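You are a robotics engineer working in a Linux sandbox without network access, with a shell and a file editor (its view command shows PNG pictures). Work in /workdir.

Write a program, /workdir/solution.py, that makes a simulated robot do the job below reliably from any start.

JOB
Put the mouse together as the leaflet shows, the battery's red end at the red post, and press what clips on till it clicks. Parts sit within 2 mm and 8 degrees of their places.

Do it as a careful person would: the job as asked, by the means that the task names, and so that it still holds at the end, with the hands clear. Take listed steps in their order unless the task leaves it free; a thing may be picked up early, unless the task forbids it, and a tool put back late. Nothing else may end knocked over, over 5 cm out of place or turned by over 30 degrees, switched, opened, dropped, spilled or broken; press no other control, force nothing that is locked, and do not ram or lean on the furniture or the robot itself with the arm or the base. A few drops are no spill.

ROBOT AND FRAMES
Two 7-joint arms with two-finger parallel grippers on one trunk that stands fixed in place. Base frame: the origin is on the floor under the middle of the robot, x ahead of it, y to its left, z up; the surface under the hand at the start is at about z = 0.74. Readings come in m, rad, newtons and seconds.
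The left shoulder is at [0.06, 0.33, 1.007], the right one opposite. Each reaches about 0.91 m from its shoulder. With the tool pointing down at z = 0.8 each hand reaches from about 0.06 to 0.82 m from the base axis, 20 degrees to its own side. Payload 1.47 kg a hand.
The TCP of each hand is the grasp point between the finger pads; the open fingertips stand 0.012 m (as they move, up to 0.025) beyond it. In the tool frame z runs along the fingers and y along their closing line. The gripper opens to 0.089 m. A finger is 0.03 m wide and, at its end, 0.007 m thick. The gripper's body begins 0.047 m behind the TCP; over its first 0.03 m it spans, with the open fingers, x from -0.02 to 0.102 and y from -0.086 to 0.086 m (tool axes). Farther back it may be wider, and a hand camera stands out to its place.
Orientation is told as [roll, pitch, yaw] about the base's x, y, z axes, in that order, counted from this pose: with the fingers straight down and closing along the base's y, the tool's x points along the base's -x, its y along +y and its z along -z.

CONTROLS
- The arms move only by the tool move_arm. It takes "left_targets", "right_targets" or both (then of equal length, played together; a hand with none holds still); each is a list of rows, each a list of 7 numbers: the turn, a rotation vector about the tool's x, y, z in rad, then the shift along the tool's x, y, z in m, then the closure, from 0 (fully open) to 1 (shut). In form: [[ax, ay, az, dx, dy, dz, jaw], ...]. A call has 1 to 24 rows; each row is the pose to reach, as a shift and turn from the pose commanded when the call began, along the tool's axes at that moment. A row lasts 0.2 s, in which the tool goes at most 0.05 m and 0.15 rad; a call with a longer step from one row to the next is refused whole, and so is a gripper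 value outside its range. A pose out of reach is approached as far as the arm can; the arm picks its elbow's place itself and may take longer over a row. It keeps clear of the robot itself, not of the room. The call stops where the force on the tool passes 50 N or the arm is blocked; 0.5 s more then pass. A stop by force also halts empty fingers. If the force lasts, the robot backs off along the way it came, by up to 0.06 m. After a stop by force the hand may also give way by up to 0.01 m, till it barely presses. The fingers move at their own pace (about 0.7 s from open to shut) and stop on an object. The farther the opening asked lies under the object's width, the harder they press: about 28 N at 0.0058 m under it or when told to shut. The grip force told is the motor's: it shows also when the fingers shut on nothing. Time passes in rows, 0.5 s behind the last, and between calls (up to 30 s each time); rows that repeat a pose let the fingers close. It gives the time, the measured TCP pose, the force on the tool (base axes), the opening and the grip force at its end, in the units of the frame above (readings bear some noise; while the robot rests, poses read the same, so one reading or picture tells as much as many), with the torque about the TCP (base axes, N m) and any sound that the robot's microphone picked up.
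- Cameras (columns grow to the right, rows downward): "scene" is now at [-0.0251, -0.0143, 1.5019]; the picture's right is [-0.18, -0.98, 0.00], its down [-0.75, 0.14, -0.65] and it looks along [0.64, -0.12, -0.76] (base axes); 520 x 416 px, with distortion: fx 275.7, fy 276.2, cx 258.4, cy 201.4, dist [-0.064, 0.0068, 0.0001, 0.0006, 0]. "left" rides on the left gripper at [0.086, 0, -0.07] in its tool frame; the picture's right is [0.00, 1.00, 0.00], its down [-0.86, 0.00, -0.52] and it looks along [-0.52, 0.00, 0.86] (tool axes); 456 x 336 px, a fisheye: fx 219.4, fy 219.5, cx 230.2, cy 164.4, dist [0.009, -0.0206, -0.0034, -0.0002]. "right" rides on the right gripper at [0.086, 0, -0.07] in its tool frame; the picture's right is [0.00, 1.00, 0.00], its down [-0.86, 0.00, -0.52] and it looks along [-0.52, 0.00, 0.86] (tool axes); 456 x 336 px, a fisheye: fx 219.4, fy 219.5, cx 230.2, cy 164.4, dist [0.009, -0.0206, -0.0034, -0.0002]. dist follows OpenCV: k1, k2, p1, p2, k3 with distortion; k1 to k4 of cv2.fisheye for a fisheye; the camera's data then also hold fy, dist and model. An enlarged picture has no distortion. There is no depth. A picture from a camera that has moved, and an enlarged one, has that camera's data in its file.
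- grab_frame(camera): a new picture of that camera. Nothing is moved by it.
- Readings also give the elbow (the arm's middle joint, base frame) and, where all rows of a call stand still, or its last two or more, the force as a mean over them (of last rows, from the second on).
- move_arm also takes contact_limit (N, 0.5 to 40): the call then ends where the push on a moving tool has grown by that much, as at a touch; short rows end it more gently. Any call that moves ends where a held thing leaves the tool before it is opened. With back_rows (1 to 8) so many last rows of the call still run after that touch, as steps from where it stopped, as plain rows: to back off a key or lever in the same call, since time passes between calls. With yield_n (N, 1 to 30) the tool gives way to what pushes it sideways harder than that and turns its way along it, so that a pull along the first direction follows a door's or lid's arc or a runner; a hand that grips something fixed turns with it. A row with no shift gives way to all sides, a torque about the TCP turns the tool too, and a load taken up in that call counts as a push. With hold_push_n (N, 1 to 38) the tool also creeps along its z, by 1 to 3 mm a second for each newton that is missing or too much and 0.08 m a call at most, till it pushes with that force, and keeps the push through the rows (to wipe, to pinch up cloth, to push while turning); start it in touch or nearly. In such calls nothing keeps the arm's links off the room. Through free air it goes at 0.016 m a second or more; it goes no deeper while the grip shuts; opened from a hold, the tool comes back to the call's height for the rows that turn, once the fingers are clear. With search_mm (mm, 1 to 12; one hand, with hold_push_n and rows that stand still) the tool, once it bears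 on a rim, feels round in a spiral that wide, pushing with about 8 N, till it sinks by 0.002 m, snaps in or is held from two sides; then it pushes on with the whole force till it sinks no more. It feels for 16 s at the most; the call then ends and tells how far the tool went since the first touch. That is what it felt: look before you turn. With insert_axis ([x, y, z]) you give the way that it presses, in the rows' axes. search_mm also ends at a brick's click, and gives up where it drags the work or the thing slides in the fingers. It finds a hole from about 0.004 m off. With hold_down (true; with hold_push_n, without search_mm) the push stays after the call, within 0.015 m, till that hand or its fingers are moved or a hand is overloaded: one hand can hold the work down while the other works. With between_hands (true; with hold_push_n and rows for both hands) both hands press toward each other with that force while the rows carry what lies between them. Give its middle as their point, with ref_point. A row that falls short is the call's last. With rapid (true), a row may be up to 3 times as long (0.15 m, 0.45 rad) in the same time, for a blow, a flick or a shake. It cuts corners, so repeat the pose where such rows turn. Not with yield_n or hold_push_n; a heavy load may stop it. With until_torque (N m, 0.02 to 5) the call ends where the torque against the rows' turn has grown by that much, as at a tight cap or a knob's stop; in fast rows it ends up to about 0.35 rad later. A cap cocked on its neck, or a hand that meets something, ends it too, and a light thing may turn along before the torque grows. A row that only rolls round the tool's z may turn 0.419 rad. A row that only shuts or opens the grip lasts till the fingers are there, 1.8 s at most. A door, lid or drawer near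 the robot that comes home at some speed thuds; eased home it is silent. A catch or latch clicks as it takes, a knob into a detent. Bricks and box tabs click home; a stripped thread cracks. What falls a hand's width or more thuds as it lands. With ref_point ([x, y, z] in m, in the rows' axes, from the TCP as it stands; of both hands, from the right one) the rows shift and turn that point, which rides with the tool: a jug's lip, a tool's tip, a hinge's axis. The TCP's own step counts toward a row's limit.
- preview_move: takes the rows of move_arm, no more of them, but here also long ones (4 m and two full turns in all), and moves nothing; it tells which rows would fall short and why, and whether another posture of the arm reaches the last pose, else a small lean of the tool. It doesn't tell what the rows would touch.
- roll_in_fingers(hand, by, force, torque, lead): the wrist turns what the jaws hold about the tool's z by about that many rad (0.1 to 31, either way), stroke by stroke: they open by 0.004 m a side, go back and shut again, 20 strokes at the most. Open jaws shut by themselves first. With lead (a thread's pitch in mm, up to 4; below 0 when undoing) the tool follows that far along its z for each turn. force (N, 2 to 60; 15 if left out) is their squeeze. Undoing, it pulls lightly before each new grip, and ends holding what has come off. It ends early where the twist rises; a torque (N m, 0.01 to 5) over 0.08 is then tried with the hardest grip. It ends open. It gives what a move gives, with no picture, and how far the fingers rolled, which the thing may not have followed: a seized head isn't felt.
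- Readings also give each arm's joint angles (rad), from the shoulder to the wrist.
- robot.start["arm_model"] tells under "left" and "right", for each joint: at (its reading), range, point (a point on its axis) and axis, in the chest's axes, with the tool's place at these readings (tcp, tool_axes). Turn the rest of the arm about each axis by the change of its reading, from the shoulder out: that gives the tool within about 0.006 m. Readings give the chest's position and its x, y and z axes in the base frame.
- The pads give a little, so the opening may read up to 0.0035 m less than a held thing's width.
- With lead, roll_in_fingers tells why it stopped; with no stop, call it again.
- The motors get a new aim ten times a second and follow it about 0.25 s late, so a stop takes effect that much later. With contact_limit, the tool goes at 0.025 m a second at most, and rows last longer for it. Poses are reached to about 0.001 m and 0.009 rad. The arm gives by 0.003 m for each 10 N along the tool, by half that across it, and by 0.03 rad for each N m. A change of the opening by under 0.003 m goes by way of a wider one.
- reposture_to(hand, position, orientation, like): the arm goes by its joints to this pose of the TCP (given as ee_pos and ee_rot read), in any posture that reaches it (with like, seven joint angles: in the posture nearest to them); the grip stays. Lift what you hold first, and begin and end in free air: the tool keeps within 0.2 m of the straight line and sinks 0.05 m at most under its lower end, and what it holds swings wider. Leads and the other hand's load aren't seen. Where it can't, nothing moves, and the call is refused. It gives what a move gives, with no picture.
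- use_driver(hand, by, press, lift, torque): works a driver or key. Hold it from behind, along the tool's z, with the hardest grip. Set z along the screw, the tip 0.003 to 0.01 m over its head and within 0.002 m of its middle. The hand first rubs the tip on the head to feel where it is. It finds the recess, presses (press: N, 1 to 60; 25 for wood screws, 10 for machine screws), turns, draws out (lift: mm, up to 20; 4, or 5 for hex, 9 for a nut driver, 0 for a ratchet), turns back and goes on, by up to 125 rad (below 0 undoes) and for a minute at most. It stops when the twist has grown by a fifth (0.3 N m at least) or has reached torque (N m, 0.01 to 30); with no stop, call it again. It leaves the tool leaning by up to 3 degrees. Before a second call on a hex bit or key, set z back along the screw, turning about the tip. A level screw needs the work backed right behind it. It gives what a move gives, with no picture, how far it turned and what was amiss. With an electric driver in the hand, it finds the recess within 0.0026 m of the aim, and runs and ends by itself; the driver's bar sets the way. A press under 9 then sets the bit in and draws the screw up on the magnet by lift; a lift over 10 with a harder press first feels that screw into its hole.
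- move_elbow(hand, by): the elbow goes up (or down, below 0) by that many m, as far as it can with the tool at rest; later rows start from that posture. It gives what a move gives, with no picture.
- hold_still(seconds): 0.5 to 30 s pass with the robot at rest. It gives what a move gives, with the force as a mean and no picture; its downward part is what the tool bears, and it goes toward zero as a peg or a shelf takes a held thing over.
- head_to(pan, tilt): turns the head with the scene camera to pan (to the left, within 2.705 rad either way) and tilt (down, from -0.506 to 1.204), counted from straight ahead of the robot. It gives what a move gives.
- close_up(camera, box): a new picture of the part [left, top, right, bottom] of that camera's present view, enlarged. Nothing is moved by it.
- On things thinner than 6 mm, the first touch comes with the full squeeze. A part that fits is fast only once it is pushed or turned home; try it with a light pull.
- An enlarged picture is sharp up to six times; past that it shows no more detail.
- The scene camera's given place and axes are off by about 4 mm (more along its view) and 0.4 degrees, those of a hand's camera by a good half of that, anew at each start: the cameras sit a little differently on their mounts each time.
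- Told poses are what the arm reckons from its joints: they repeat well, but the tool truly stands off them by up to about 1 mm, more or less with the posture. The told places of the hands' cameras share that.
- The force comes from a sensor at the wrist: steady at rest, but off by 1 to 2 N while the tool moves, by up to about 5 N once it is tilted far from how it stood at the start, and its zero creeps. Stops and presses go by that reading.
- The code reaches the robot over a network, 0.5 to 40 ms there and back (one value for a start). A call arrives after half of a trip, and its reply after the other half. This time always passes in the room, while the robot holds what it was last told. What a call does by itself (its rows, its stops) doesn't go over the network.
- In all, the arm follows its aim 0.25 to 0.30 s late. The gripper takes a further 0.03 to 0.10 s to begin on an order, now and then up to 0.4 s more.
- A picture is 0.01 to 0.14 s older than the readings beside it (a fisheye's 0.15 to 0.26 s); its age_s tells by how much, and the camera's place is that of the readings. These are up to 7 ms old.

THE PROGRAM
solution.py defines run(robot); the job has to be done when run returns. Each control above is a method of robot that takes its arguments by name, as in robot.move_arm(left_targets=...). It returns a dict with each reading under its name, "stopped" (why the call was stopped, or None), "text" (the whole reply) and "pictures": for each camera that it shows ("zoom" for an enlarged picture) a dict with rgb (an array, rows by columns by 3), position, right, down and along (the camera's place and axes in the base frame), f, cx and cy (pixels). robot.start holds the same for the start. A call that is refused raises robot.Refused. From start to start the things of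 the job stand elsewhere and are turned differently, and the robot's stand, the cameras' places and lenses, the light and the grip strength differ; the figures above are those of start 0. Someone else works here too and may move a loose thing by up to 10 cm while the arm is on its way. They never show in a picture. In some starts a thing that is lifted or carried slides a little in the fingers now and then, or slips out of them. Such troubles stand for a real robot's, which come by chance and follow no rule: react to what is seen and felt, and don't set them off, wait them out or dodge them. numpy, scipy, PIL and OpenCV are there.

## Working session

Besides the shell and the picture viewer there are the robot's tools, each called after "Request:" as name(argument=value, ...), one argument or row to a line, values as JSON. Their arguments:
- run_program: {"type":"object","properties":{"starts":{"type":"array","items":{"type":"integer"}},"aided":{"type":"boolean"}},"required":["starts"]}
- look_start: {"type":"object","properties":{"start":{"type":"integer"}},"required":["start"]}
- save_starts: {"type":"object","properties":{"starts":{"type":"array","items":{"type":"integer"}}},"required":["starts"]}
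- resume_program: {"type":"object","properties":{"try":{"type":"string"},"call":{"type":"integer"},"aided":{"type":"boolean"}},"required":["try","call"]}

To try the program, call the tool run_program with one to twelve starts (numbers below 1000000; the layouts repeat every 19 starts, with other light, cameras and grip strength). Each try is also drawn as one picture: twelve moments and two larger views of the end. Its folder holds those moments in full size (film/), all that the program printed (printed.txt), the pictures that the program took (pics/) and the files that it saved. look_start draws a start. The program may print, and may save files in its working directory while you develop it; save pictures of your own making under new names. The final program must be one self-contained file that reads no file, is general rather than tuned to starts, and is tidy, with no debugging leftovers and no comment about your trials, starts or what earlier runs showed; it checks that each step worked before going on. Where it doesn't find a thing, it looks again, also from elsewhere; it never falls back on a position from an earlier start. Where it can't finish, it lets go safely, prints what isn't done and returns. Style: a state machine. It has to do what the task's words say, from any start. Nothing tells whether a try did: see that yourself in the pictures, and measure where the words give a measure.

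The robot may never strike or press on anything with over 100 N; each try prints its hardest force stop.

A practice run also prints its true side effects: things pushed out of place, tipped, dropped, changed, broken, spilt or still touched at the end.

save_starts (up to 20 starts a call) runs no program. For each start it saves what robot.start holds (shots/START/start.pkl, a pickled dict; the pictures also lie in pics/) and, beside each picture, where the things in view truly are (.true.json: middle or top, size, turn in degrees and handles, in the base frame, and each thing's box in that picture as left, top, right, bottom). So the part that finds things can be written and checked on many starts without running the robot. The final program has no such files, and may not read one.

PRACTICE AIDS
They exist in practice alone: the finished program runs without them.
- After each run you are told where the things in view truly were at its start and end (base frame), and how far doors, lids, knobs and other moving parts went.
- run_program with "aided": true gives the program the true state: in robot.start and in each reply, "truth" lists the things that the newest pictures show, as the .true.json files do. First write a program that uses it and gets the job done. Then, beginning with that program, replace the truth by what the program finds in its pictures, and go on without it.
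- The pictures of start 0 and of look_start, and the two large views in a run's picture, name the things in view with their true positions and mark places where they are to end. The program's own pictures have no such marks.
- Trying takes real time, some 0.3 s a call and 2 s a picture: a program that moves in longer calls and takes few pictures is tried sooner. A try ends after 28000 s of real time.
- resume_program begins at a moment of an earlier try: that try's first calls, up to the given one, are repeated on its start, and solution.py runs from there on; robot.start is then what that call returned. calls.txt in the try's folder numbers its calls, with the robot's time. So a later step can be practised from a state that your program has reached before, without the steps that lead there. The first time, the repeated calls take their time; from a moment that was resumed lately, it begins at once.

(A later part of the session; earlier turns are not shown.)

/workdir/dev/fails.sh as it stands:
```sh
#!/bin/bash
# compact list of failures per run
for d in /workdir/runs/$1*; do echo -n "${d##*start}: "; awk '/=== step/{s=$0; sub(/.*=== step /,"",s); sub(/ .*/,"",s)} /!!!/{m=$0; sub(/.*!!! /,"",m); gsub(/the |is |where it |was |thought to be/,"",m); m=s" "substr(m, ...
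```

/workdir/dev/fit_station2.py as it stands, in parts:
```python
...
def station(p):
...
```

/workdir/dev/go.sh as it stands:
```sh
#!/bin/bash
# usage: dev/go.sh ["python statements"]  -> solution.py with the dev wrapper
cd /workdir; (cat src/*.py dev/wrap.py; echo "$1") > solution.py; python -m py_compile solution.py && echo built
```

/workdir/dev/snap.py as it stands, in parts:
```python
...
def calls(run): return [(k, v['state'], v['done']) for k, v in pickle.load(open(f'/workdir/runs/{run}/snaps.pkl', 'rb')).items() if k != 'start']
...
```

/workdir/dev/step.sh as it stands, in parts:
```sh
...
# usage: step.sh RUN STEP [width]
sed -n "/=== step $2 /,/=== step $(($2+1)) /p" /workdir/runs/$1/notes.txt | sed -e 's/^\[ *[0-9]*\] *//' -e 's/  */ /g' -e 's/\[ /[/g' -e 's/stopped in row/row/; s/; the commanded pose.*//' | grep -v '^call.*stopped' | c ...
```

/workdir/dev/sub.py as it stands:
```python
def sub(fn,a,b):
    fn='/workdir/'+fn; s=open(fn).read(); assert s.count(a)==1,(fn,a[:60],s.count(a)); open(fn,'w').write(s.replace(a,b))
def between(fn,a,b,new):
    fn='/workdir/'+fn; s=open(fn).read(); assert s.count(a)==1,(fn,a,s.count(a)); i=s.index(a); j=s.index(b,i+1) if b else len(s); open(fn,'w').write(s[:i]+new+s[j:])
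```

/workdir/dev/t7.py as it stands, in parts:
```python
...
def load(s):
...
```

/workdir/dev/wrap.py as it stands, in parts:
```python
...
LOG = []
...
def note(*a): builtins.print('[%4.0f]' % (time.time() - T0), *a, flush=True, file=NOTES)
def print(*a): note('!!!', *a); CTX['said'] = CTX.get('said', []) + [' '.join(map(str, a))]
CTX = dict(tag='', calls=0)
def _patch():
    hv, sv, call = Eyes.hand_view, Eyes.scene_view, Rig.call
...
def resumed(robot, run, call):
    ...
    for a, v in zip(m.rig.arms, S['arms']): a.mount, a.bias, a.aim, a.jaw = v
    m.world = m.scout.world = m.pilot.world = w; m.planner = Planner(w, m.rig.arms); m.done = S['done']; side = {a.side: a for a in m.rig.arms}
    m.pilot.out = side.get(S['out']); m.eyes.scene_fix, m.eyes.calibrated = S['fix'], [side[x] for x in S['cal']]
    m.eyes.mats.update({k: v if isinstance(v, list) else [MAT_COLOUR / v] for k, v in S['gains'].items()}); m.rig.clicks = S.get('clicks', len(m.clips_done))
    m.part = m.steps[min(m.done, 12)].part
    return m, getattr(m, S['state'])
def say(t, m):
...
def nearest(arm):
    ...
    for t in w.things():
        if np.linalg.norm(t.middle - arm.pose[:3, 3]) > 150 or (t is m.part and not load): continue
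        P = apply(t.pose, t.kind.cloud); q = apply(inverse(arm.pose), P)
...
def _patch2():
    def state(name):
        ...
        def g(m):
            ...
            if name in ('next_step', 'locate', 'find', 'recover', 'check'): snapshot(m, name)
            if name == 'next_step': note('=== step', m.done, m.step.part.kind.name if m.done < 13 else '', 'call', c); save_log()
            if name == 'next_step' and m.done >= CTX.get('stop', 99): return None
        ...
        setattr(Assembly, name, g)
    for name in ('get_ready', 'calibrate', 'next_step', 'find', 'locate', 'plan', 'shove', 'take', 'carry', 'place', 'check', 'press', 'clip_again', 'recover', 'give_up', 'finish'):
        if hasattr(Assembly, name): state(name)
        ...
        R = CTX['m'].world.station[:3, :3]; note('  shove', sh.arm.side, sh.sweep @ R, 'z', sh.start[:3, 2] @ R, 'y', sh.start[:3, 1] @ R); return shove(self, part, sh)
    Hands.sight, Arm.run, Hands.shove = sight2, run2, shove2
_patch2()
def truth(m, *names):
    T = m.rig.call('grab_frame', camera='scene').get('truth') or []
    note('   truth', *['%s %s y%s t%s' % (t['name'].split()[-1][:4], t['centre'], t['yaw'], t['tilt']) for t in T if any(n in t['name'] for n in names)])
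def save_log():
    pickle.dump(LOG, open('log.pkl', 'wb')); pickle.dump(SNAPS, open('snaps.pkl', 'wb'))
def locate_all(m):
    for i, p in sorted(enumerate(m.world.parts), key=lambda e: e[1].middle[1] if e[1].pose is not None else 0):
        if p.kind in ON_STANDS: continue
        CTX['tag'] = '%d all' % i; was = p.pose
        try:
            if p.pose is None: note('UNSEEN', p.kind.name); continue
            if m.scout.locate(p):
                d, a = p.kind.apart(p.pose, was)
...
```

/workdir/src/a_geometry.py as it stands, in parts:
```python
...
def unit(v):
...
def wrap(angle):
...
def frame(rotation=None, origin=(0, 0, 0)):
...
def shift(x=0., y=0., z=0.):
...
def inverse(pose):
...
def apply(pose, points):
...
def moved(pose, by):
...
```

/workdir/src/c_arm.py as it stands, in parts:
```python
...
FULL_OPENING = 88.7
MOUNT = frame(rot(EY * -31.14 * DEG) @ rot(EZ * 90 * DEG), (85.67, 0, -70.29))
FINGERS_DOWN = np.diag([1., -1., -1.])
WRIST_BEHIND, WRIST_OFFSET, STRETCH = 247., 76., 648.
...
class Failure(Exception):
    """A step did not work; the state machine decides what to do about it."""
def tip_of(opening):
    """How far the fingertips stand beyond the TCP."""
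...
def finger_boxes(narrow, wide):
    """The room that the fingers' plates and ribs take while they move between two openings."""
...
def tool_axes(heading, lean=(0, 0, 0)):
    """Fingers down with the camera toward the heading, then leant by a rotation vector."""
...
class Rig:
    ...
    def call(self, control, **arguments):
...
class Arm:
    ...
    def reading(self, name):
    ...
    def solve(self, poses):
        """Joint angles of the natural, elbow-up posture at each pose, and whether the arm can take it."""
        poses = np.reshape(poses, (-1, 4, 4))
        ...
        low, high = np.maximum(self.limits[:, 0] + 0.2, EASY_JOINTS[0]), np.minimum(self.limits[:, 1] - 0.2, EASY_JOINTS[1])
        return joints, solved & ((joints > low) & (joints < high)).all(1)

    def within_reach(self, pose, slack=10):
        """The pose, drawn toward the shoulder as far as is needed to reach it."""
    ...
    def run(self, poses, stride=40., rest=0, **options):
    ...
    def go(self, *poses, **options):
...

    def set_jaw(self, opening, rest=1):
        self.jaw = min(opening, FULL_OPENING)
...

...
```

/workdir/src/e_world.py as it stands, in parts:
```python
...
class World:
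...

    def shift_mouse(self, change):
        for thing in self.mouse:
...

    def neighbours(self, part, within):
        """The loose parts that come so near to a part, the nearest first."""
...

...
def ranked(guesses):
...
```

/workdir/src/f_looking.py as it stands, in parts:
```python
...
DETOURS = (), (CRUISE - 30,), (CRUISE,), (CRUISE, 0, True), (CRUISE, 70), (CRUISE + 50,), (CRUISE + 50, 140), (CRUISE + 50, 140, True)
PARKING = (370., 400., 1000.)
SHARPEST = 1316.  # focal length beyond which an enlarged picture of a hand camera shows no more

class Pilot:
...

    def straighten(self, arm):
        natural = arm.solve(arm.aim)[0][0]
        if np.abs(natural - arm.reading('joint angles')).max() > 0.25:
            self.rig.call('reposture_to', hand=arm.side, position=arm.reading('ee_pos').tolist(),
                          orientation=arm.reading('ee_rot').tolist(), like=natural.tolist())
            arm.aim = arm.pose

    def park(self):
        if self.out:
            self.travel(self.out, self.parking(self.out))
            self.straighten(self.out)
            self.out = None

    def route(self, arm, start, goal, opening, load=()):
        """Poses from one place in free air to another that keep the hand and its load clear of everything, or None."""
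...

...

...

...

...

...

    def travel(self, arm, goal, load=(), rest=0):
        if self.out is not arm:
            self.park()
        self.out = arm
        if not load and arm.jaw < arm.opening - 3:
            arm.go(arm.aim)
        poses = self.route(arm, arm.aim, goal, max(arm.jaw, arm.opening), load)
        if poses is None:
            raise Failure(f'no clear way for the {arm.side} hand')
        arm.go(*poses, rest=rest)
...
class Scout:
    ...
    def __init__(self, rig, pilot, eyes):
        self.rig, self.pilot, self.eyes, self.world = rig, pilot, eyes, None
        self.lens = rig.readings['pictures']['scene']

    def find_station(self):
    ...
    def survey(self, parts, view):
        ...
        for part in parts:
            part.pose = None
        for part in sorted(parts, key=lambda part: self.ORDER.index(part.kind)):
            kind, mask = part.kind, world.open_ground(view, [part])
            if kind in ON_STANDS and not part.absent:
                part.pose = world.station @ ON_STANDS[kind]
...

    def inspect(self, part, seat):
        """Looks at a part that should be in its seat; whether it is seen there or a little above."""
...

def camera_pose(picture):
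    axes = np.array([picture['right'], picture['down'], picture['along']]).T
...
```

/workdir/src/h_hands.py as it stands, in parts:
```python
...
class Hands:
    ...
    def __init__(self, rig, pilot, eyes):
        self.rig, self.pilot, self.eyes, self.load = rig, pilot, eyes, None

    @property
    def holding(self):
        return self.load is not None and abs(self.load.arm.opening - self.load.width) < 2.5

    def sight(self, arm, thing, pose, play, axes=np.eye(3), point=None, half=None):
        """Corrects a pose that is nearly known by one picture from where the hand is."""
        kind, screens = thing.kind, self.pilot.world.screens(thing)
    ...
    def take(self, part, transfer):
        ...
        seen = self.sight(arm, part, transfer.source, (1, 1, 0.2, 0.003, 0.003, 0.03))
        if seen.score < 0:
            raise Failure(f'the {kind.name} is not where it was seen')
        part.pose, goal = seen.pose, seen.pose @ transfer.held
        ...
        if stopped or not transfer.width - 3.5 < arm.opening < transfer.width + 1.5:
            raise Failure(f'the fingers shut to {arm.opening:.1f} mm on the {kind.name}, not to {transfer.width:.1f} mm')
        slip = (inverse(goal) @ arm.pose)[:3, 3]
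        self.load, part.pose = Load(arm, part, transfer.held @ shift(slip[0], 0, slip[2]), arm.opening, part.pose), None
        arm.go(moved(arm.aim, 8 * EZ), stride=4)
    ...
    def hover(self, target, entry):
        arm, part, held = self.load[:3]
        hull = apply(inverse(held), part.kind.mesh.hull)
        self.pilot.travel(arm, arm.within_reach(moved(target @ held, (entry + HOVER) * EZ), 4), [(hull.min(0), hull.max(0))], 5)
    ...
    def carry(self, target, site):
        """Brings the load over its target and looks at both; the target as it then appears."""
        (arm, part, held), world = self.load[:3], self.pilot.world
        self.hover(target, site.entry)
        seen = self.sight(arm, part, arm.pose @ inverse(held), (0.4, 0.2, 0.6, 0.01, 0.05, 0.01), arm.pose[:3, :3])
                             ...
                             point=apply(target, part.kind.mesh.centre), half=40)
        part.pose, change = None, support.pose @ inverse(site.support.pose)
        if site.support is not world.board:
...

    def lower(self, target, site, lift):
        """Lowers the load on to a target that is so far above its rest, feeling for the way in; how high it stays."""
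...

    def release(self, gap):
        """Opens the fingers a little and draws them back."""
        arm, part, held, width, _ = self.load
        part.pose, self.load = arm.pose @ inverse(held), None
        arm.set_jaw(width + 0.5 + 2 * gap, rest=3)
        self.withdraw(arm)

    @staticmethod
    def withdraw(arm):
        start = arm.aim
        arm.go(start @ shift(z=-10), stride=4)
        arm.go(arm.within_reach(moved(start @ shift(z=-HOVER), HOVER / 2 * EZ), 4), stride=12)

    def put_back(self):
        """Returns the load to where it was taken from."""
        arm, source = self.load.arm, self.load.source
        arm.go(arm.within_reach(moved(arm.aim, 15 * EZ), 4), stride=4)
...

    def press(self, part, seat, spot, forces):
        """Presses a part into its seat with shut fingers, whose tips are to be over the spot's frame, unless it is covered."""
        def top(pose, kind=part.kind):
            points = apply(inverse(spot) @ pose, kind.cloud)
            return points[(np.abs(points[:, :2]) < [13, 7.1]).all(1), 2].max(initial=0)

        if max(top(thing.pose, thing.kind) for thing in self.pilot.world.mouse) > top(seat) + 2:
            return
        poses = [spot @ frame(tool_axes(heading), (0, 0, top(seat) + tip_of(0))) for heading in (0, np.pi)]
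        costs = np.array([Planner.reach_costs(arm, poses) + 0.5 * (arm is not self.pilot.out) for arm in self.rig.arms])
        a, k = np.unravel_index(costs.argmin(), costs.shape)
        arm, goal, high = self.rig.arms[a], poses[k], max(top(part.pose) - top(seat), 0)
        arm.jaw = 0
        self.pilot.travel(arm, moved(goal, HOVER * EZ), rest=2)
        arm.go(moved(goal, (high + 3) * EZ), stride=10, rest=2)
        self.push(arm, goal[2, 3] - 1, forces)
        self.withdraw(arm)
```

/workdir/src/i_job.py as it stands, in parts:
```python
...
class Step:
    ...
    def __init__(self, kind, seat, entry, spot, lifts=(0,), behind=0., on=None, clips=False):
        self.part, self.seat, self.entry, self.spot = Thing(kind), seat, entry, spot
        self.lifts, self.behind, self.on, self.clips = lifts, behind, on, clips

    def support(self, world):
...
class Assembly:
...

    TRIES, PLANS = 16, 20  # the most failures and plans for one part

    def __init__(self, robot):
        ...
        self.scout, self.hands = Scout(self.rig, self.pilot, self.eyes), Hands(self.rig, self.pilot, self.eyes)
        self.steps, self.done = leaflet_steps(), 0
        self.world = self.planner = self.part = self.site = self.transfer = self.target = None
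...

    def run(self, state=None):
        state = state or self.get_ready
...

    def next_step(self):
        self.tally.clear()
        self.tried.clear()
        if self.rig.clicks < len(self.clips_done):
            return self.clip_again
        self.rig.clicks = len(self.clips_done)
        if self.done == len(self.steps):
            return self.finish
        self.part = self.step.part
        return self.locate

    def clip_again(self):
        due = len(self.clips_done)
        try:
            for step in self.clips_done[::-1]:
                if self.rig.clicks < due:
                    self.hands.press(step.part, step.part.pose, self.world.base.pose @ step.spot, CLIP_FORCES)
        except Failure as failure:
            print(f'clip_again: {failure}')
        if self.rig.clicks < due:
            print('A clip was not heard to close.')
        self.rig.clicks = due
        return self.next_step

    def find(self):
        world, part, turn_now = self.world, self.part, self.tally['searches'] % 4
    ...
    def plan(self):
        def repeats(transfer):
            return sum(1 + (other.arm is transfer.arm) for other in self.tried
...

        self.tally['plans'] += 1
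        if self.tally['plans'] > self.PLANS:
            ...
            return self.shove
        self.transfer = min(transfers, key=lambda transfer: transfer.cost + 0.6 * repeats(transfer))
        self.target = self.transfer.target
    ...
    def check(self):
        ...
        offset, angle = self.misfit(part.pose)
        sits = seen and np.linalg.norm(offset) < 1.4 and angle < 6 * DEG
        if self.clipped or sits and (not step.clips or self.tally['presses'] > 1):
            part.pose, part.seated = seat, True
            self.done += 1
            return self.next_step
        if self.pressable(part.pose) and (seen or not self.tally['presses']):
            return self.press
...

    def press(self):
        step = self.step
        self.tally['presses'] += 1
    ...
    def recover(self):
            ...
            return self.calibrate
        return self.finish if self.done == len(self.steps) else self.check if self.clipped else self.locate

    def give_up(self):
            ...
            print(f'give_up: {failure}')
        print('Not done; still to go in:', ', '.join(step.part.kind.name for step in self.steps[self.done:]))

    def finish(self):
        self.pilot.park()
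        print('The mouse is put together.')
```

```bash
cd /workdir && cp -r src /tmp/src_031 && python - <<'E'
exec(open('/workdir/dev/sub.py').read())
H='src/h_hands.py'
sub(H,"        self.rig, self.pilot, self.eyes, self.load = rig, pilot, eyes, None\n",
"""        self.rig, self.pilot, self.eyes = rig, pilot, eyes
        self.load, self.missed = None, []  # what is held, and the widths of the pinches that failed since the last that held
""")
sub(H,"        if seen.score < 0:\n","        if seen.score < -1:\n")
sub(H,"""            raise Failure(f'the fingers shut to""","""            self.missed.append(transfer.width)
            raise Failure(f'the fingers shut to""")
sub(H,"""        slip = (inverse(goal) @ arm.pose)[:3, 3]
""","""        self.missed.clear()
        slip = (inverse(goal) @ arm.pose)[:3, 3]
""")
sub(H,"(arm, part, held), world = self.load[:3], self.pilot.world\n","arm, part, held = self.load[:3]\n")
between(H,"        part.pose, change = None, support.pose","    def lower(",
"""        part.pose = None
        return support.pose @ inverse(site.support.pose) @ target

""")
between(H,"    def release(self, gap):","    def put_back(",
'''    def release(self, gap):
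        """Takes the push off the load, opens the fingers a little and draws them back."""
        arm, part, held, width, _ = self.load
        part.pose, self.load = arm.pose @ inverse(held), None
        arm.go(arm.pose, rest=1)
        arm.set_jaw(width + 0.5 + 2 * gap, rest=3)
        self.withdraw(arm)

    @staticmethod
    def withdraw(arm):
        """Draws a hand back along its fingers or, where the arm cannot do that, upward."""
        clear = arm.within_reach(moved(arm.aim @ shift(z=-HOVER), HOVER / 2 * EZ), 4)
        if arm.run([arm.aim @ shift(z=-10)], stride=4) or arm.run([clear], stride=12):
            arm.go(arm.within_reach(moved(arm.aim, HOVER * EZ), 30), stride=8)

''')
between(H,"    def press(self, part, seat, spot, forces):",None,
'''    def press(self, part, seat, spot, forces):
        """Presses a part into its seat with shut fingers, whose tips are to be over the spot's frame, unless it is covered."""
        def height(tool, kind, pose):
            return clear_behind(apply(inverse(tool) @ pose, kind.cloud), finger_boxes(0, 0), -tool[2, :3])

        options = []
        for arm, heading, lean in itertools.product(self.rig.arms, (0, np.pi), (0, 8, 16, 24)):
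            leaning = rot(lean * DEG * np.cross(unit((spot[:3, 3] - arm.shoulder) * [1, 1, 0]), EZ))
            tool = frame(leaning @ spot[:3, :3] @ tool_axes(heading), spot[:3, 3]) @ shift(z=-tip_of(0))
            goal = moved(tool, height(tool, part.kind, seat) * EZ)
            cost = Planner.reach_costs(arm, [goal])[0] + lean / 8 + 0.5 * (arm is not self.pilot.out)
            if np.isfinite(cost) and all(height(goal, thing.kind, thing.pose) < 2 for thing in self.pilot.world.mouse):
                options.append((cost, arm, goal))
        if options:
            _, arm, goal = min(options, key=lambda option: option[0])
            arm.jaw = 0
            self.pilot.travel(arm, arm.within_reach(moved(goal, HOVER * EZ), 4), rest=2)
            arm.go(moved(goal, (max(height(goal, part.kind, part.pose), 0) + 3) * EZ), stride=10, rest=2)
            self.push(arm, goal[2, 3] - 1, forces)
            self.withdraw(arm)
''')

between('src/e_world.py',"    def shift_mouse(self, change):","    def neighbours(","")

A='src/c_arm.py'
sub(A,"""MOUNT = frame(""","""PARKING = (370., 400., 1000.)
MOUNT = frame(""")
sub(A,"""        return joints, solved & ((joints > low) & (joints < high)).all(1)
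""","""        parked = np.multiply(PARKING, (1, -self.sign, 1))
        apart = [np.linalg.norm((poses[:, :3, 3] - back * poses[:, :3, 2] - parked)[:, :2], axis=1) for back in (0, WRIST_BEHIND)]
        return joints, solved & ((joints > low) & (joints < high)).all(1) & (np.min(apart, 0) > 230)
""")
sub(A,'''and whether the arm can take it."""''','''and whether the arm can take it beside the parked one."""''')

L='src/f_looking.py'
sub(L,"PARKING = (370., 400., 1000.)\n","")
between(L,"    def straighten(self, arm):","    def route(",
'''    def straighten(self, arm):
        if arm.contortion > 0.25:
            self.rig.call('reposture_to', hand=arm.side, position=arm.reading('ee_pos').tolist(),
                          orientation=arm.reading('ee_rot').tolist(), like=arm.solve(arm.aim)[0][0].tolist())
            arm.aim = arm.pose

    def park(self):
        if self.out:
            self.fly(self.out, self.parking(self.out))
            self.straighten(self.out)
            self.out = None

''')
sub(L,"""    def travel(self, arm, goal, load=(), rest=0):
        if self.out is not arm:
            self.park()
        self.out = arm
        if not load""",'''    def travel(self, arm, goal, load=(), rest=0):
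        """Takes a hand to a pose, with the other one parked; in an odd posture an arm is less exact, so it parks first."""
        if self.out is not arm or not load and arm.contortion > 0.7:
            self.park()
        self.out = arm
        self.fly(arm, goal, load, rest)

    def fly(self, arm, goal, load=(), rest=0):
        if not load''')
sub(A,"""    def set_jaw(self""",'''    @property
    def contortion(self):
        """How far the joints are from the natural posture."""
        return np.abs(self.solve(self.aim)[0][0] - self.reading('joint angles')).max()

    def set_jaw(self''')
E
grep -n "Eyes.tour\|\.tour(" src/*.py; python - <<'E'
import pickle,glob,sys
exec(open('/workdir/dev/lib.py').read())
print(open('/workdir/runs/031_start24/calls.txt').read()[:600])
E
```

```text
src/f_looking.py:169:        tour = self.tour(arm, world.base.middle, apply(world.base.pose, BASE.sparse[::9]), world.base, 72)
src/f_looking.py:251:            tour = self.eyes.tour(self.pilot.nearest_arm(place), place, place[None] + 40 * EZ, part, half, 120 + half)
src/f_looking.py:266:        tour = self.eyes.tour(self.pilot.nearest_arm(middle), middle, apply(part.pose, kind.sparse[::5]), part, kind.mesh.radius + 22)
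src/f_looking.py:287:        tour = self.eyes.tour(self.pilot.nearest_arm(middle), middle, apply(seat, kind.sparse[::5]), part, kind.mesh.radius + 14)
1 5.4 s move_arm
2 8.7 s move_arm
3 13.7 s move_arm
4 15.1 s reposture_to
5 16.1 s head_to
6 17.6 s hold_still
7 17.6 s close_up
8 18.9 s head_to
9 20.4 s hold_still
10 20.4 s grab_frame
11 20.4 s close_up
12 20.4 s close_up
13 20.4 s close_up
14 20.4 s close_up
15 20.4 s close_up
16 20.5 s close_up
17 51.6 s move_arm
18 51.6 s close_up
19 57.2 s move_arm
20 58.7 s move_arm
21 58.7 s close_up
22 64.5 s move_arm
23 69.4 s move_arm
24 69.4 s close_up
25 72.7 s move_arm
26 72.7 s close_up
27 73.5 s move_arm
28 75.6 s move_arm
29 75.6 s close_up
30 76.4 s move_arm
31 78.5 s move_arm
32 78.5 s clos
```

```bash
cd /workdir && python - <<'E'
exec(open('/workdir/dev/sub.py').read())
L='src/f_looking.py'
sub(L,"        self.lens = rig.readings['pictures']['scene']\n","        self.lens, self.glances = rig.readings['pictures']['scene'], []\n")
between(L,"    def inspect(self, part, seat):","def camera_pose(",
'''    def glance(self, arm):
        """A view of the whole mouse from where a hand is, its pose set right by the base."""
        base = self.world.base
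        view = self.eyes.hand_view(arm, base.middle, 72)
        seen = fit(BASE.mesh, base.pose, [view], (1, 1, 1, 1e-4, 1e-4, 0.003), (10, 7, 5, 3, 3), self.world.screens(base))
        view.pose = base.pose @ inverse(seen) @ view.pose
        return view

    def inspect(self, part, seat):
        """Looks at a part that should be in its seat; whether it is seen there or a little above."""
        kind, screens, views, self.glances = part.kind, self.world.screens(part), [], []
        poses = [part.pose] + [moved(seat, height * EZ) for height in (0, 2.5, 5)]
        middle = apply(seat, kind.mesh.centre)
        arm = self.pilot.nearest_arm(middle)
        for view in itertools.islice(self.eyes.tour(arm, middle, apply(seat, kind.sparse[::5]), part, kind.mesh.radius + 14), 4):
            self.glances.append(self.glance(arm))
            view.pose = self.glances[-1].pose
            views.append(view)
            if len(views) > 1:
                best = ranked(self.world.refined(kind, pose, views, screens) for pose in poses)[0]
                if best.score > 2.2 - 0.5 * len(views):
                    part.pose = best.pose
                    return True
        return False

    def astray(self, part):
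        """Whether the latest glances show plainly that a part has left its place."""
        seen = self.world.refined(part.kind, part.pose, self.glances, self.world.screens(part))
        distance, angle = part.kind.apart(seen.pose, part.pose)
        return seen.score < -1.2 or seen.score > 1.5 and (distance > 1.8 or angle > 8 * DEG)


''')
J='src/i_job.py'
sub(J,"        self.lifts, self.behind, self.on, self.clips = lifts, behind, on, clips\n",
"        self.lifts, self.behind, self.on, self.clips, self.repeats = lifts, behind, on, clips, 0\n")
sub(J,"TRIES, PLANS = 16, 20","TRIES, PLANS = 24, 32")
between(J,"        self.steps, self.done = leaflet_steps(), 0","    def run(self, state=None):",
'''        self.steps = leaflet_steps()
        self.world = self.planner = self.step = self.site = self.transfer = self.target = None
        self.tally, self.tried, self.unheard = collections.Counter(), [], 0

    @property
    def part(self):
        return self.step.part

    @property
    def clips_done(self):
        return [step for step in self.steps if step.clips and step.part.seated]

    @property
    def clipped(self):
        return self.step is not None and self.step.clips and self.rig.clicks > len(self.clips_done)

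''')
between(J,"    def next_step(self):","    def find(self):",
'''    def next_step(self):
        self.tally.clear()
        self.tried.clear()
        self.hands.missed.clear()
        self.step = None
        if self.rig.clicks < len(self.clips_done):
            return self.clip_again
        self.rig.clicks = len(self.clips_done)
        self.step = next((step for step in self.steps if not step.part.seated), None)
        return self.finish if self.step is None else self.check if self.step.repeats else self.locate

    def clip_again(self):
        due = len(self.clips_done)
        try:
            for step in self.clips_done[::-1]:
                if self.rig.clicks < due:
                    self.hands.press(step.part, step.part.pose, self.world.base.pose @ step.spot, CLIP_FORCES)
        finally:
            self.unheard += max(due - self.rig.clicks, 0)
            self.rig.clicks = due
        return self.next_step

''')
between(J,"        def repeats(transfer):","        self.tally['plans'] += 1",
'''        def cost(transfer):
            repeats = sum(1 + (other.arm is transfer.arm) for other in self.tried
                          if abs(other.width - transfer.width) < 0.01 and other.held[:3, 2] @ transfer.held[:3, 2] > 0.99)
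            return transfer.cost + 0.6 * repeats + 3 * sum(abs(width - transfer.width) < 1.5 for width in self.hands.missed)

''')
sub(J,"min(transfers, key=lambda transfer: transfer.cost + 0.6 * repeats(transfer))","min(transfers, key=cost)")
sub(J,"""        sits = seen and np.linalg.norm(offset) < 1.4 and angle < 6 * DEG
""","""        sits = seen and np.linalg.norm(np.maximum(offset, [-np.inf, -np.inf, 0])) < 1.4 and angle < 6 * DEG
""")
sub(J,"""            self.done += 1
            return self.next_step
""","""            return self.review
""")
sub(J,"""    def press(self):
""",'''    def review(self):
        """Takes up again the steps whose parts do not clip on and have left their seats since."""
        for step in self.steps:
            if step.part.seated and not step.clips and step is not self.step and step.repeats < 2 and self.scout.astray(step.part):
                print(f'review: the {step.part.kind.name} has left its seat')
                step.part.seated, step.repeats = False, step.repeats + 1
        return self.next_step

    def press(self):
''')
sub(J,"return self.finish if self.done == len(self.steps) else self.check if self.clipped else self.locate",
"return self.next_step if self.step is None else self.check if self.clipped else self.locate")
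sub(J,"for step in self.steps[self.done:]))","for step in self.steps if not step.part.seated))")
sub(J,"        print('The mouse is put together.')\n",
"""        print(f'Not done: all parts are in, but {self.unheard} did not click.' if self.unheard else 'The mouse is put together.')
""")
W='dev/wrap.py'
sub(W,"def _patch():","Assembly.done = property(lambda m: next((i for i, s in enumerate(m.steps) if not s.part.seated), 13))\ndef _patch():")
sub(W,"; m.done = S['done']; side","; side")
sub(W,"    m.part = m.steps[min(m.done, 12)].part\n","    m.step = m.steps[m.done] if m.done < 13 else None\n")
sub(W,"(t is m.part and not load)","(m.step and t is m.part and not load)")
sub(W,"m.step.part.kind.name if m.done < 13","m.steps[m.done].part.kind.name if m.done < 13")
sub(W,"'check', 'press',","'check', 'review', 'press',")
sub(W,"    Hands.sight, Arm.run, Hands.shove = sight2, run2, shove2\n","""    Hands.sight, Arm.run, Hands.shove = sight2, run2, shove2
    astray, glance, travel = Scout.astray, Scout.glance, Pilot.travel
    def astray2(self, part):
        g = refined(part.kind, part.pose, self.glances, self.world.screens(part)); d, a = part.kind.apart(g.pose, part.pose)
        note('      review', part.kind.name, '%.1f %.1f %.0f' % (g.score, d, a / DEG)); return astray(self, part)
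    def glance2(self, arm):
        v = glance(self, arm); b = self.world.base; c = arm.pose @ arm.mount
        note('      glance', (apply(v.pose @ inverse(c), b.middle) - b.middle) @ self.world.station[:3, :3], '%.1f' % judge(BASE, b.pose, [v], self.world.screens(b)).score, 'cont %.2f' % arm.contortion)
        LOG[-1]['pose'] = v.pose; LOG[-2]['pose'] = v.pose; return v
    def travel2(self, arm, goal, load=(), rest=0):
        if self.out is arm and arm.contortion > 0.7: note('      contorted %.2f' % arm.contortion, 'loaded' if load else 'parks')
        return travel(self, arm, goal, load, rest)
    Scout.astray, Scout.glance, Pilot.travel = astray2, glance2, travel2
""")
E
sed -i "s/grep -v '^call.\*stopped'/grep -v '^call.*stopped\\\\|^review\\\\|^glance'/" dev/step.sh; cat dev/step.sh
sed -n '/def run(self, state=None)/,/def get_ready/p;/def recover/,$p' src/i_job.py; dev/go.sh
```

```text
#!/bin/bash
# usage: step.sh RUN STEP [width]
sed -n "/=== step $2 /,/=== step $(($2+1)) /p" /workdir/runs/$1/notes.txt | sed -e 's/^\[ *[0-9]*\] *//' -e 's/  */ /g' -e 's/\[ /[/g' -e 's/stopped in row/row/; s/; the commanded pose.*//' | grep -v '^call.*stopped\|^review\|^glance' | cut -c1-${3:-140}
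    def run(self, state=None):
        state = state or self.get_ready
        while state:
            try:
                state = state()
            except Failure as failure:
                print(f'{state.__name__}: {failure}')
                self.tally['failures'] += 1
                state = self.recover if self.tally['failures'] < self.TRIES else self.give_up

    def get_ready(self):
    def recover(self):
        if self.planner is None:
            return self.get_ready
        if self.pilot.out:
            self.hands.clear(self.pilot.out, self.clipped)
        if len(self.eyes.calibrated) < 2:
            return self.calibrate
        return self.next_step if self.step is None else self.check if self.clipped else self.locate

    def give_up(self):
        try:
            if self.pilot.out:
                self.hands.clear(self.pilot.out, self.clipped)
                self.pilot.park()
        except Failure as failure:
            print(f'give_up: {failure}')
        print('Not done; still to go in:', ', '.join(step.part.kind.name for step in self.steps if not step.part.seated))

    def finish(self):
        self.pilot.park()
        print(f'Not done: all parts are in, but {self.unheard} did not click.' if self.unheard else 'The mouse is put together.')
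built
```

```bash
cd /workdir && python - <<'E'
exec(open('/workdir/dev/sub.py').read())
J='src/i_job.py'
between(J,"    def next_step(self):","    def clip_again(self):",
'''    def next_step(self):
        self.step = None
        if self.rig.clicks < len(self.clips_done):
            return self.clip_again
        self.rig.clicks = len(self.clips_done)
        self.step = next((step for step in self.steps if not step.part.seated), None)
        if self.step is None:
            return self.finish
        for record in (self.tally, self.tried, self.hands.missed):
            record.clear()
        return self.check if self.step.repeats else self.locate

''')
sub('src/f_looking.py',"""        seen = self.world.refined(part.kind, part.pose, self.glances""","""        if len(self.glances) < 2:
            return False
        seen = self.world.refined(part.kind, part.pose, self.glances""")
E
dev/go.sh
```

```text
built
```

Request:
run_program(
  starts=[32,23],
  aided=true,
)

```text
start 32: the program ran to its end; ended at 2772 s after 1157 calls; force stops 0; side effects: none; picture: runs/033_start32/film.png
truly, at the start (base frame, m): brass weight middle [0.467, 0.223, 0.746], turned -91.0 degrees; yellow lens middle [0.606, -0.127, 0.758], turned 118.0 degrees; mouse circuit board middle [0.572, 0.082, 0.767], turned -90.0 degrees; grey scroll wheel middle [0.732, -0.173, 0.764], turned -90.0 degrees; mouse battery middle [0.811, 0.222, 0.747], turned -29.0 degrees; red microswitch middle [0.51, 0.194, 0.756], turned -124.0 degrees; white speed button middle [0.703, -0.189, 0.763], turned -69.0 degrees; pink button cover middle [0.536, -0.313, 0.761], turned -95.0 degrees; grey button cover middle [0.773, -0.043, 0.757], turned -178.0 degrees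; pink palm shell middle [0.524, -0.067, 0.768], turned -15.0 degrees; green project board middle [0.637, -0.048, 0.753], turned -90.0 degrees; black mouse base middle [0.667, -0.048, 0.761], turned -90.0 degrees; green t-shirt middle [0.57, -0.522, 0.773], its own corners (two of the hem, then the upper outer ends) [[0.689, -0.559, 0.746], [0.577, -0.46, 0.746], [0.557, -0.486, 0.745], [0.613, -0.597, 0.745]], the middle of its top edge [0.505, -0.498, 0.749], 20% lying open; yellow basket middle [0.582, -0.516, 0.77], turned -90.0 degrees; blue t-shirt middle [0.569, 0.414, 0.773], its own corners (two of the hem, then the upper outer ends) [[0.689, 0.377, 0.746], [0.576, 0.476, 0.746], [0.557, 0.45, 0.745], [0.613, 0.339, 0.745]], the middle of its top edge [0.505, 0.438, 0.749], 20% lying open; cream basket middle [0.582, 0.42, 0.77], turned -90.0 degrees
truly, at the end (base frame, m): brass weight middle [0.65, -0.042, 0.763], turned 65.0 degrees; yellow lens middle [0.667, -0.064, 0.762], turned -90.0 degrees; mouse circuit board middle [0.667, -0.076, 0.768], turned -90.0 degrees; grey scroll wheel middle [0.667, -0.086, 0.773], turned -90.0 degrees; mouse battery middle [0.667, -0.026, 0.762], turned -91.0 degrees; red microswitch middle [0.654, -0.08, 0.766], turned -90.0 degrees; white speed button middle [0.667, -0.064, 0.774], turned 90.0 degrees; pink button cover middle [0.685, -0.08, 0.771], turned -91.0 degrees; grey button cover middle [0.649, -0.08, 0.771], turned -90.0 degrees; pink palm shell middle [0.667, -0.021, 0.772], turned -90.0 degrees; blue t-shirt middle [0.569, 0.414, 0.773], its own corners (two of the hem, then the upper outer ends) [[0.689, 0.377, 0.746], [0.576, 0.476, 0.746], [0.557, 0.45, 0.745], [0.613, 0.339, 0.745]], the middle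 of its top edge [0.505, 0.438, 0.749], 20% lying open; green t-shirt middle [0.57, -0.522, 0.773], its own corners (two of the hem, then the upper outer ends) [[0.689, -0.559, 0.746], [0.577, -0.46, 0.746], [0.557, -0.486, 0.745], [0.613, -0.597, 0.745]], the middle of its top edge [0.505, -0.498, 0.749], 20% lying open; cream basket middle [0.582, 0.42, 0.77], turned -90.0 degrees; yellow basket middle [0.582, -0.516, 0.77], turned -90.0 degrees
22 The mouse is put together.

start 23: the program ran to its end; ended at 1489 s after 734 calls; force stops 0; side effects: none; picture: runs/033_start23/film.png
truly, at the start (base frame, m): blue receiver middle [0.53, 0.078, 0.748], turned -168.0 degrees; brass weight middle [0.651, 0.103, 0.759], turned -30.0 degrees; yellow lens middle [0.679, 0.217, 0.758], turned 37.0 degrees; mouse circuit board middle [0.622, 0.182, 0.767], turned -90.0 degrees; mouse battery middle [0.74, 0.327, 0.758], turned -10.0 degrees; white speed button middle [0.588, -0.024, 0.763], turned -23.0 degrees; pink button cover middle [0.666, -0.211, 0.761], turned 57.0 degrees; grey button cover middle [0.722, -0.037, 0.761], turned 54.0 degrees; pink palm shell middle [0.518, 0.188, 0.764], turned 133.0 degrees; blue t-shirt middle [0.619, 0.514, 0.773], its own corners (two of the hem, then the upper outer ends) [[0.739, 0.477, 0.746], [0.626, 0.576, 0.746], [0.607, 0.549, 0.745], [0.663, 0.439, 0.745]], the middle of its top edge [0.555, 0.537, 0.749], 20% lying open; cream basket middle [0.632, 0.52, 0.77], turned -90.0 degrees
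truly, at the end (base frame, m): blue receiver middle [0.731, 0.081, 0.763], turned -90.0 degrees; brass weight middle [0.7, 0.056, 0.763], turned -14.0 degrees; yellow lens middle [0.717, 0.035, 0.762], turned -91.0 degrees; mouse circuit board middle [0.717, 0.022, 0.768], turned -90.0 degrees; grey scroll wheel middle [0.717, 0.012, 0.773], turned -90.0 degrees; mouse battery middle [0.717, 0.073, 0.762], turned -90.0 degrees; red microswitch middle [0.704, 0.018, 0.766], turned -91.0 degrees; white speed button middle [0.717, 0.034, 0.774], turned -91.0 degrees; pink button cover middle [0.735, 0.019, 0.771], turned -91.0 degrees; grey button cover middle [0.698, 0.019, 0.771], turned -91.0 degrees; pink palm shell middle [0.717, 0.078, 0.772], turned -90.0 degrees; green t-shirt middle [0.619, -0.422, 0.773], its own corners (two of the hem, then the upper outer ends) [[0.739, -0.459, 0.746], [0.626, -0.36, 0.746], [0.607, -0.387, 0.745], [0.663, -0.497, 0.745]], the middle of its top edge [0.555, -0.399, 0.749], 20% lying open; blue t-shirt middle [0.619, 0.514, 0.773], its own corners (two of the hem, then the upper outer ends) [[0.739, 0.477, 0.746], [0.626, 0.576, 0.746], [0.607, 0.549, 0.745], [0.663, 0.439, 0.745]], the middle of its top edge [0.555, 0.537, 0.749], 20% lying open; yellow basket middle [0.632, -0.416, 0.77], turned -90.0 degrees; cream basket middle [0.632, 0.52, 0.77], turned -90.0 degrees
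4 The mouse is put together.
```

```bash
cd /workdir; dev/fails.sh 033 60; for s in 32 23; do n=runs/033_start$s/notes.txt; echo "== $s"; grep -c contorted $n; grep "review" $n | awk '{k=$4" "$5; if ($NF=="") next; s=$(NF-2); d=$(NF-1); a=$NF; k=$0; sub(/.*review /,"",k); sub(/ [-0-9].*/,"",k); v[k]=v[k]" "s"/"d"/"a} END{for(k in v) print k":"v[k]}'; grep glance $n | sed -e 's/.*glance//' -e 's/  */ /g' | awk '{printf "%s;",$0}' | cut -c1-1500; echo; done
```

```text
23: [1 take: battery not seen] [1 locate: battery not ] [10 take: right arm: stopped in row 2 (right hand): held thing l] 
32: [10 take: right arm: stopped in row 2 (right hand): held thing l] [10 carry: right arm: stopped in row 24 (right hand): held thing] [10 take: left arm: stopped in row 2 (left hand): held thing lef] [11 take: left arm: stopped in row 2 (left hand): held thing lef]x9 [11 take: right arm: stopped in row 2 (right hand): held thing l]x3 [11 carry: grey cover has slipped out of fingers] [11 carry: right arm: stopped in row 7 (right hand): held thing ] [11 take: grey cover not seen] [11 take: right arm: stopped in row 1 (right hand): held thing l] [11 carry: right arm: stopped in row 4 (right hand): held thing ] [11 locate: grey cover not ] 
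== 32
10
weight: 1.0/0.9/1 0.9/0.6/1 0.8/0.6/0 1.2/0.8/1 1.2/0.7/1 2.0/0.9/1 1.4/0.9/1 1.4/0.7/2 1.5/0.5/0 1.7/0.6/1 1.1/0.7/1 1.0/0.6/1 1.6/0.4/0 0.9/0.6/0 1.1/0.6/1 1.0/0.5/1 1.0/0.6/0 0.0/0.0/0 0.0/0.0/0
scroll wheel: 1.5/1.0/0 1.1/0.5/0 2.1/0.1/1 1.9/0.9/1
lens: 2.0/0.6/2 2.0/1.2/2 1.9/1.0/2 2.1/1.0/2 0.0/0.0/0 0.0/0.0/0 0.0/0.0/0 0.0/0.0/0
circuit board: 4.3/0.7/1 4.0/0.6/0 3.6/0.7/0 2.7/0.6/0 0.7/0.2/1 0.8/0.4/0 0.4/0.7/1
receiver: 3.7/0.6/1 2.6/0.5/3 2.1/0.6/1 3.1/0.7/1 2.2/0.8/2 1.4/0.7/1 0.8/1.0/1 2.0/0.9/0 1.5/0.9/4 2.5/0.6/1 1.1/0.4/1 0.0/0.0/0
 [-0.06 -0.13 0.32] 6.0 cont 0.33; [ 0.32 -0.06 -0.41] 4.5 cont 0.16; [ 0.48 -0.09 -0.17] 4.9 cont 0.70; [-0.04 -0.16 -0.49] 4.2 cont 0.35; [ 0.4 -0.12 -0.11] 4.6 cont 0.11; [ 0.39 0.14 -0.01] 5.6 cont 0.72; [ 0.11 -0.05 0.15] 4.1 cont 0.23; [-0.25 -0.18 0.16] 6.7 cont 0.08; [0.28 0.17 0.22] 5.7 cont 0.62; [-0.08 0.31 -0.02] 2.3 cont 0.26; [-0.16 0.22 -0.22] 4.1 cont 0.28; [-0.19 -0.35 -0.89] 3.9 cont 0.22; [-0.05 0.28 -0.45] 2.6 cont 0.26; [-0.07 0.23 -0.65] 4.4 cont 0.13; [-0.07 -0.18 -0.26] 3.1 cont 0.23; [ 0.11 0.08 -0.29] 3.2 cont 0.24; [ 0.1 0.33 -0.15] 3.0 cont 0.31; [-0.08 0.32 -0.41] 4.1 cont 0.20; [ 0.37 0.32 -0.09] 3.8 cont 0.75; [ 0.63 0.03 -0.32] 4.6 cont 0.28; [ 0.18 0.11 -0.51] 3.8 cont 0.32; [ 0.76 0.12 -0.41] 3.5 cont 0.28; [-0.09 -0.03 -0.25] 4.2 cont 0.19; [-0.06 0.25 -0.16] 4.5 cont 0.22; [ 0.01 -0.01 -0.24] 2.7 cont 0.24; [-0.38 -0.2 -0.27] 3.2 cont 0.04; [-0.19 0.06 -0.02] 2.8 cont 0.50; [-0.11 -0.2 -0.22] 3.9 cont 0.52; [ 0.09 -0.08 -0.25] 1.9 cont 0.05; [ 0.01 -0.32 -0.31] 2.1 cont 0.05; [-0.07 -0.09 -0.03] 3.9 cont 0.53; [-0.09 0. -0.4 ] 1.8 cont 0.02; [-0.08 -0.49 -0.44] 1.4 cont 0.46;

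== 23
1
weight: 1.7/0.7/1 1.7/0.6/0 1.7/0.2/1 1.5/0.4/1 2.3/0.3/1 1.8/0.4/1 2.2/0.3/0 1.1/0.3/1 1.6/0.7/2 1.7/0.3/1 1.8/0.4/0 2.1/0.5/1 1.7/0.5/0 1.6/0.8/1 1.5/0.5/0 1.6/0.6/0 1.3/0.4/1 0.0/0.0/0 0.0/0.0/0
scroll wheel: 2.3/0.5/2 2.3/0.3/1 3.2/0.3/0 1.8/0.9/2
lens: 2.0/0.6/1 2.5/0.6/0 2.1/0.4/1 2.4/0.6/1 0.0/0.0/0 0.0/0.0/0 0.0/0.0/0 0.0/0.0/0
circuit board: 6.4/0.3/0 5.0/0.5/0 5.3/0.4/0 3.9/0.2/0 2.0/0.7/0 1.0/0.7/0 1.0/0.7/0
receiver: 4.0/0.4/1 2.6/0.4/3 2.5/0.3/0 2.0/0.2/1 2.3/0.4/2 2.1/0.3/2 2.6/0.4/1 2.3/0.3/2 1.4/0.5/1 1.3/0.5/1 2.1/0.5/1 0.0/0.0/0
 [-0.09 0.01 -0.12] 6.4 cont 0.11; [-0.04 -0.06 -0.04] 6.5 cont 0.45; [-0.4 0.25 -0.22] 4.5 cont 0.47; [-0.13 -0.2 -0.46] 4.2 cont 0.01; [-0.3 0.13 -0.36] 5.0 cont 0.45; [-0.22 -0.1 -0.45] 3.9 cont 0.03; [-0.29 0.04 0.2 ] 6.5 cont 0.06; [-0.33 -0.06 -0.1 ] 5.5 cont 0.51; [-0.25 -0.03 0.2 ] 5.8 cont 0.05; [-0.61 0.07 -0.22] 4.2 cont 0.52; [-0.14 -0.13 0.35] 5.5 cont 0.16; [ 0.21 0.29 -0.47] 4.2 cont 0.33; [0.61 0.41 0.03] 5.0 cont 0.05; [-0.36 0.73 -0.44] 2.9 cont 0.40; [ 0.08 0.13 -0.37] 5.8 cont 0.09; [ 0.6 0.22 -0.77] 5.1 cont 0.39; [ 0.43 0.08 -0.01] 5.2 cont 0.26; [ 0.12 0.08 -0.22] 3.3 cont 0.28; [-0.1 0.21 -0.2 ] 6.2 cont 0.29; [ 0.36 0.01 -0.02] 4.7 cont 0.17; [-0.21 -0.06 -0.2 ] 6.3 cont 0.37; [-0.17 0.01 0.29] 4.1 cont 0.09; [ 0.03 0.06 -0.12] 4.7 cont 0.23; [-0.28 0.1 -0.16] 4.2 cont 0.16; [-0.23 0.02 0.38] 5.0 cont 0.24; [-0.16 0.17 -0.05] 3.6 cont 0.15; [0.41 0.04 0.26] 4.4 cont 0.04; [-0.07 0.19 -0.13] 1.6 cont 0.33; [-0.27 0.08 -0.36] 4.2 cont 0.03; [-0.14 -0.14 -0.4 ] 2.3 cont 0.46; [-0.21 -0.17 -0.12] 1.8 cont 0.02; [-0.15 -0.1 -0.04] 2.1 cont 0.44;
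```

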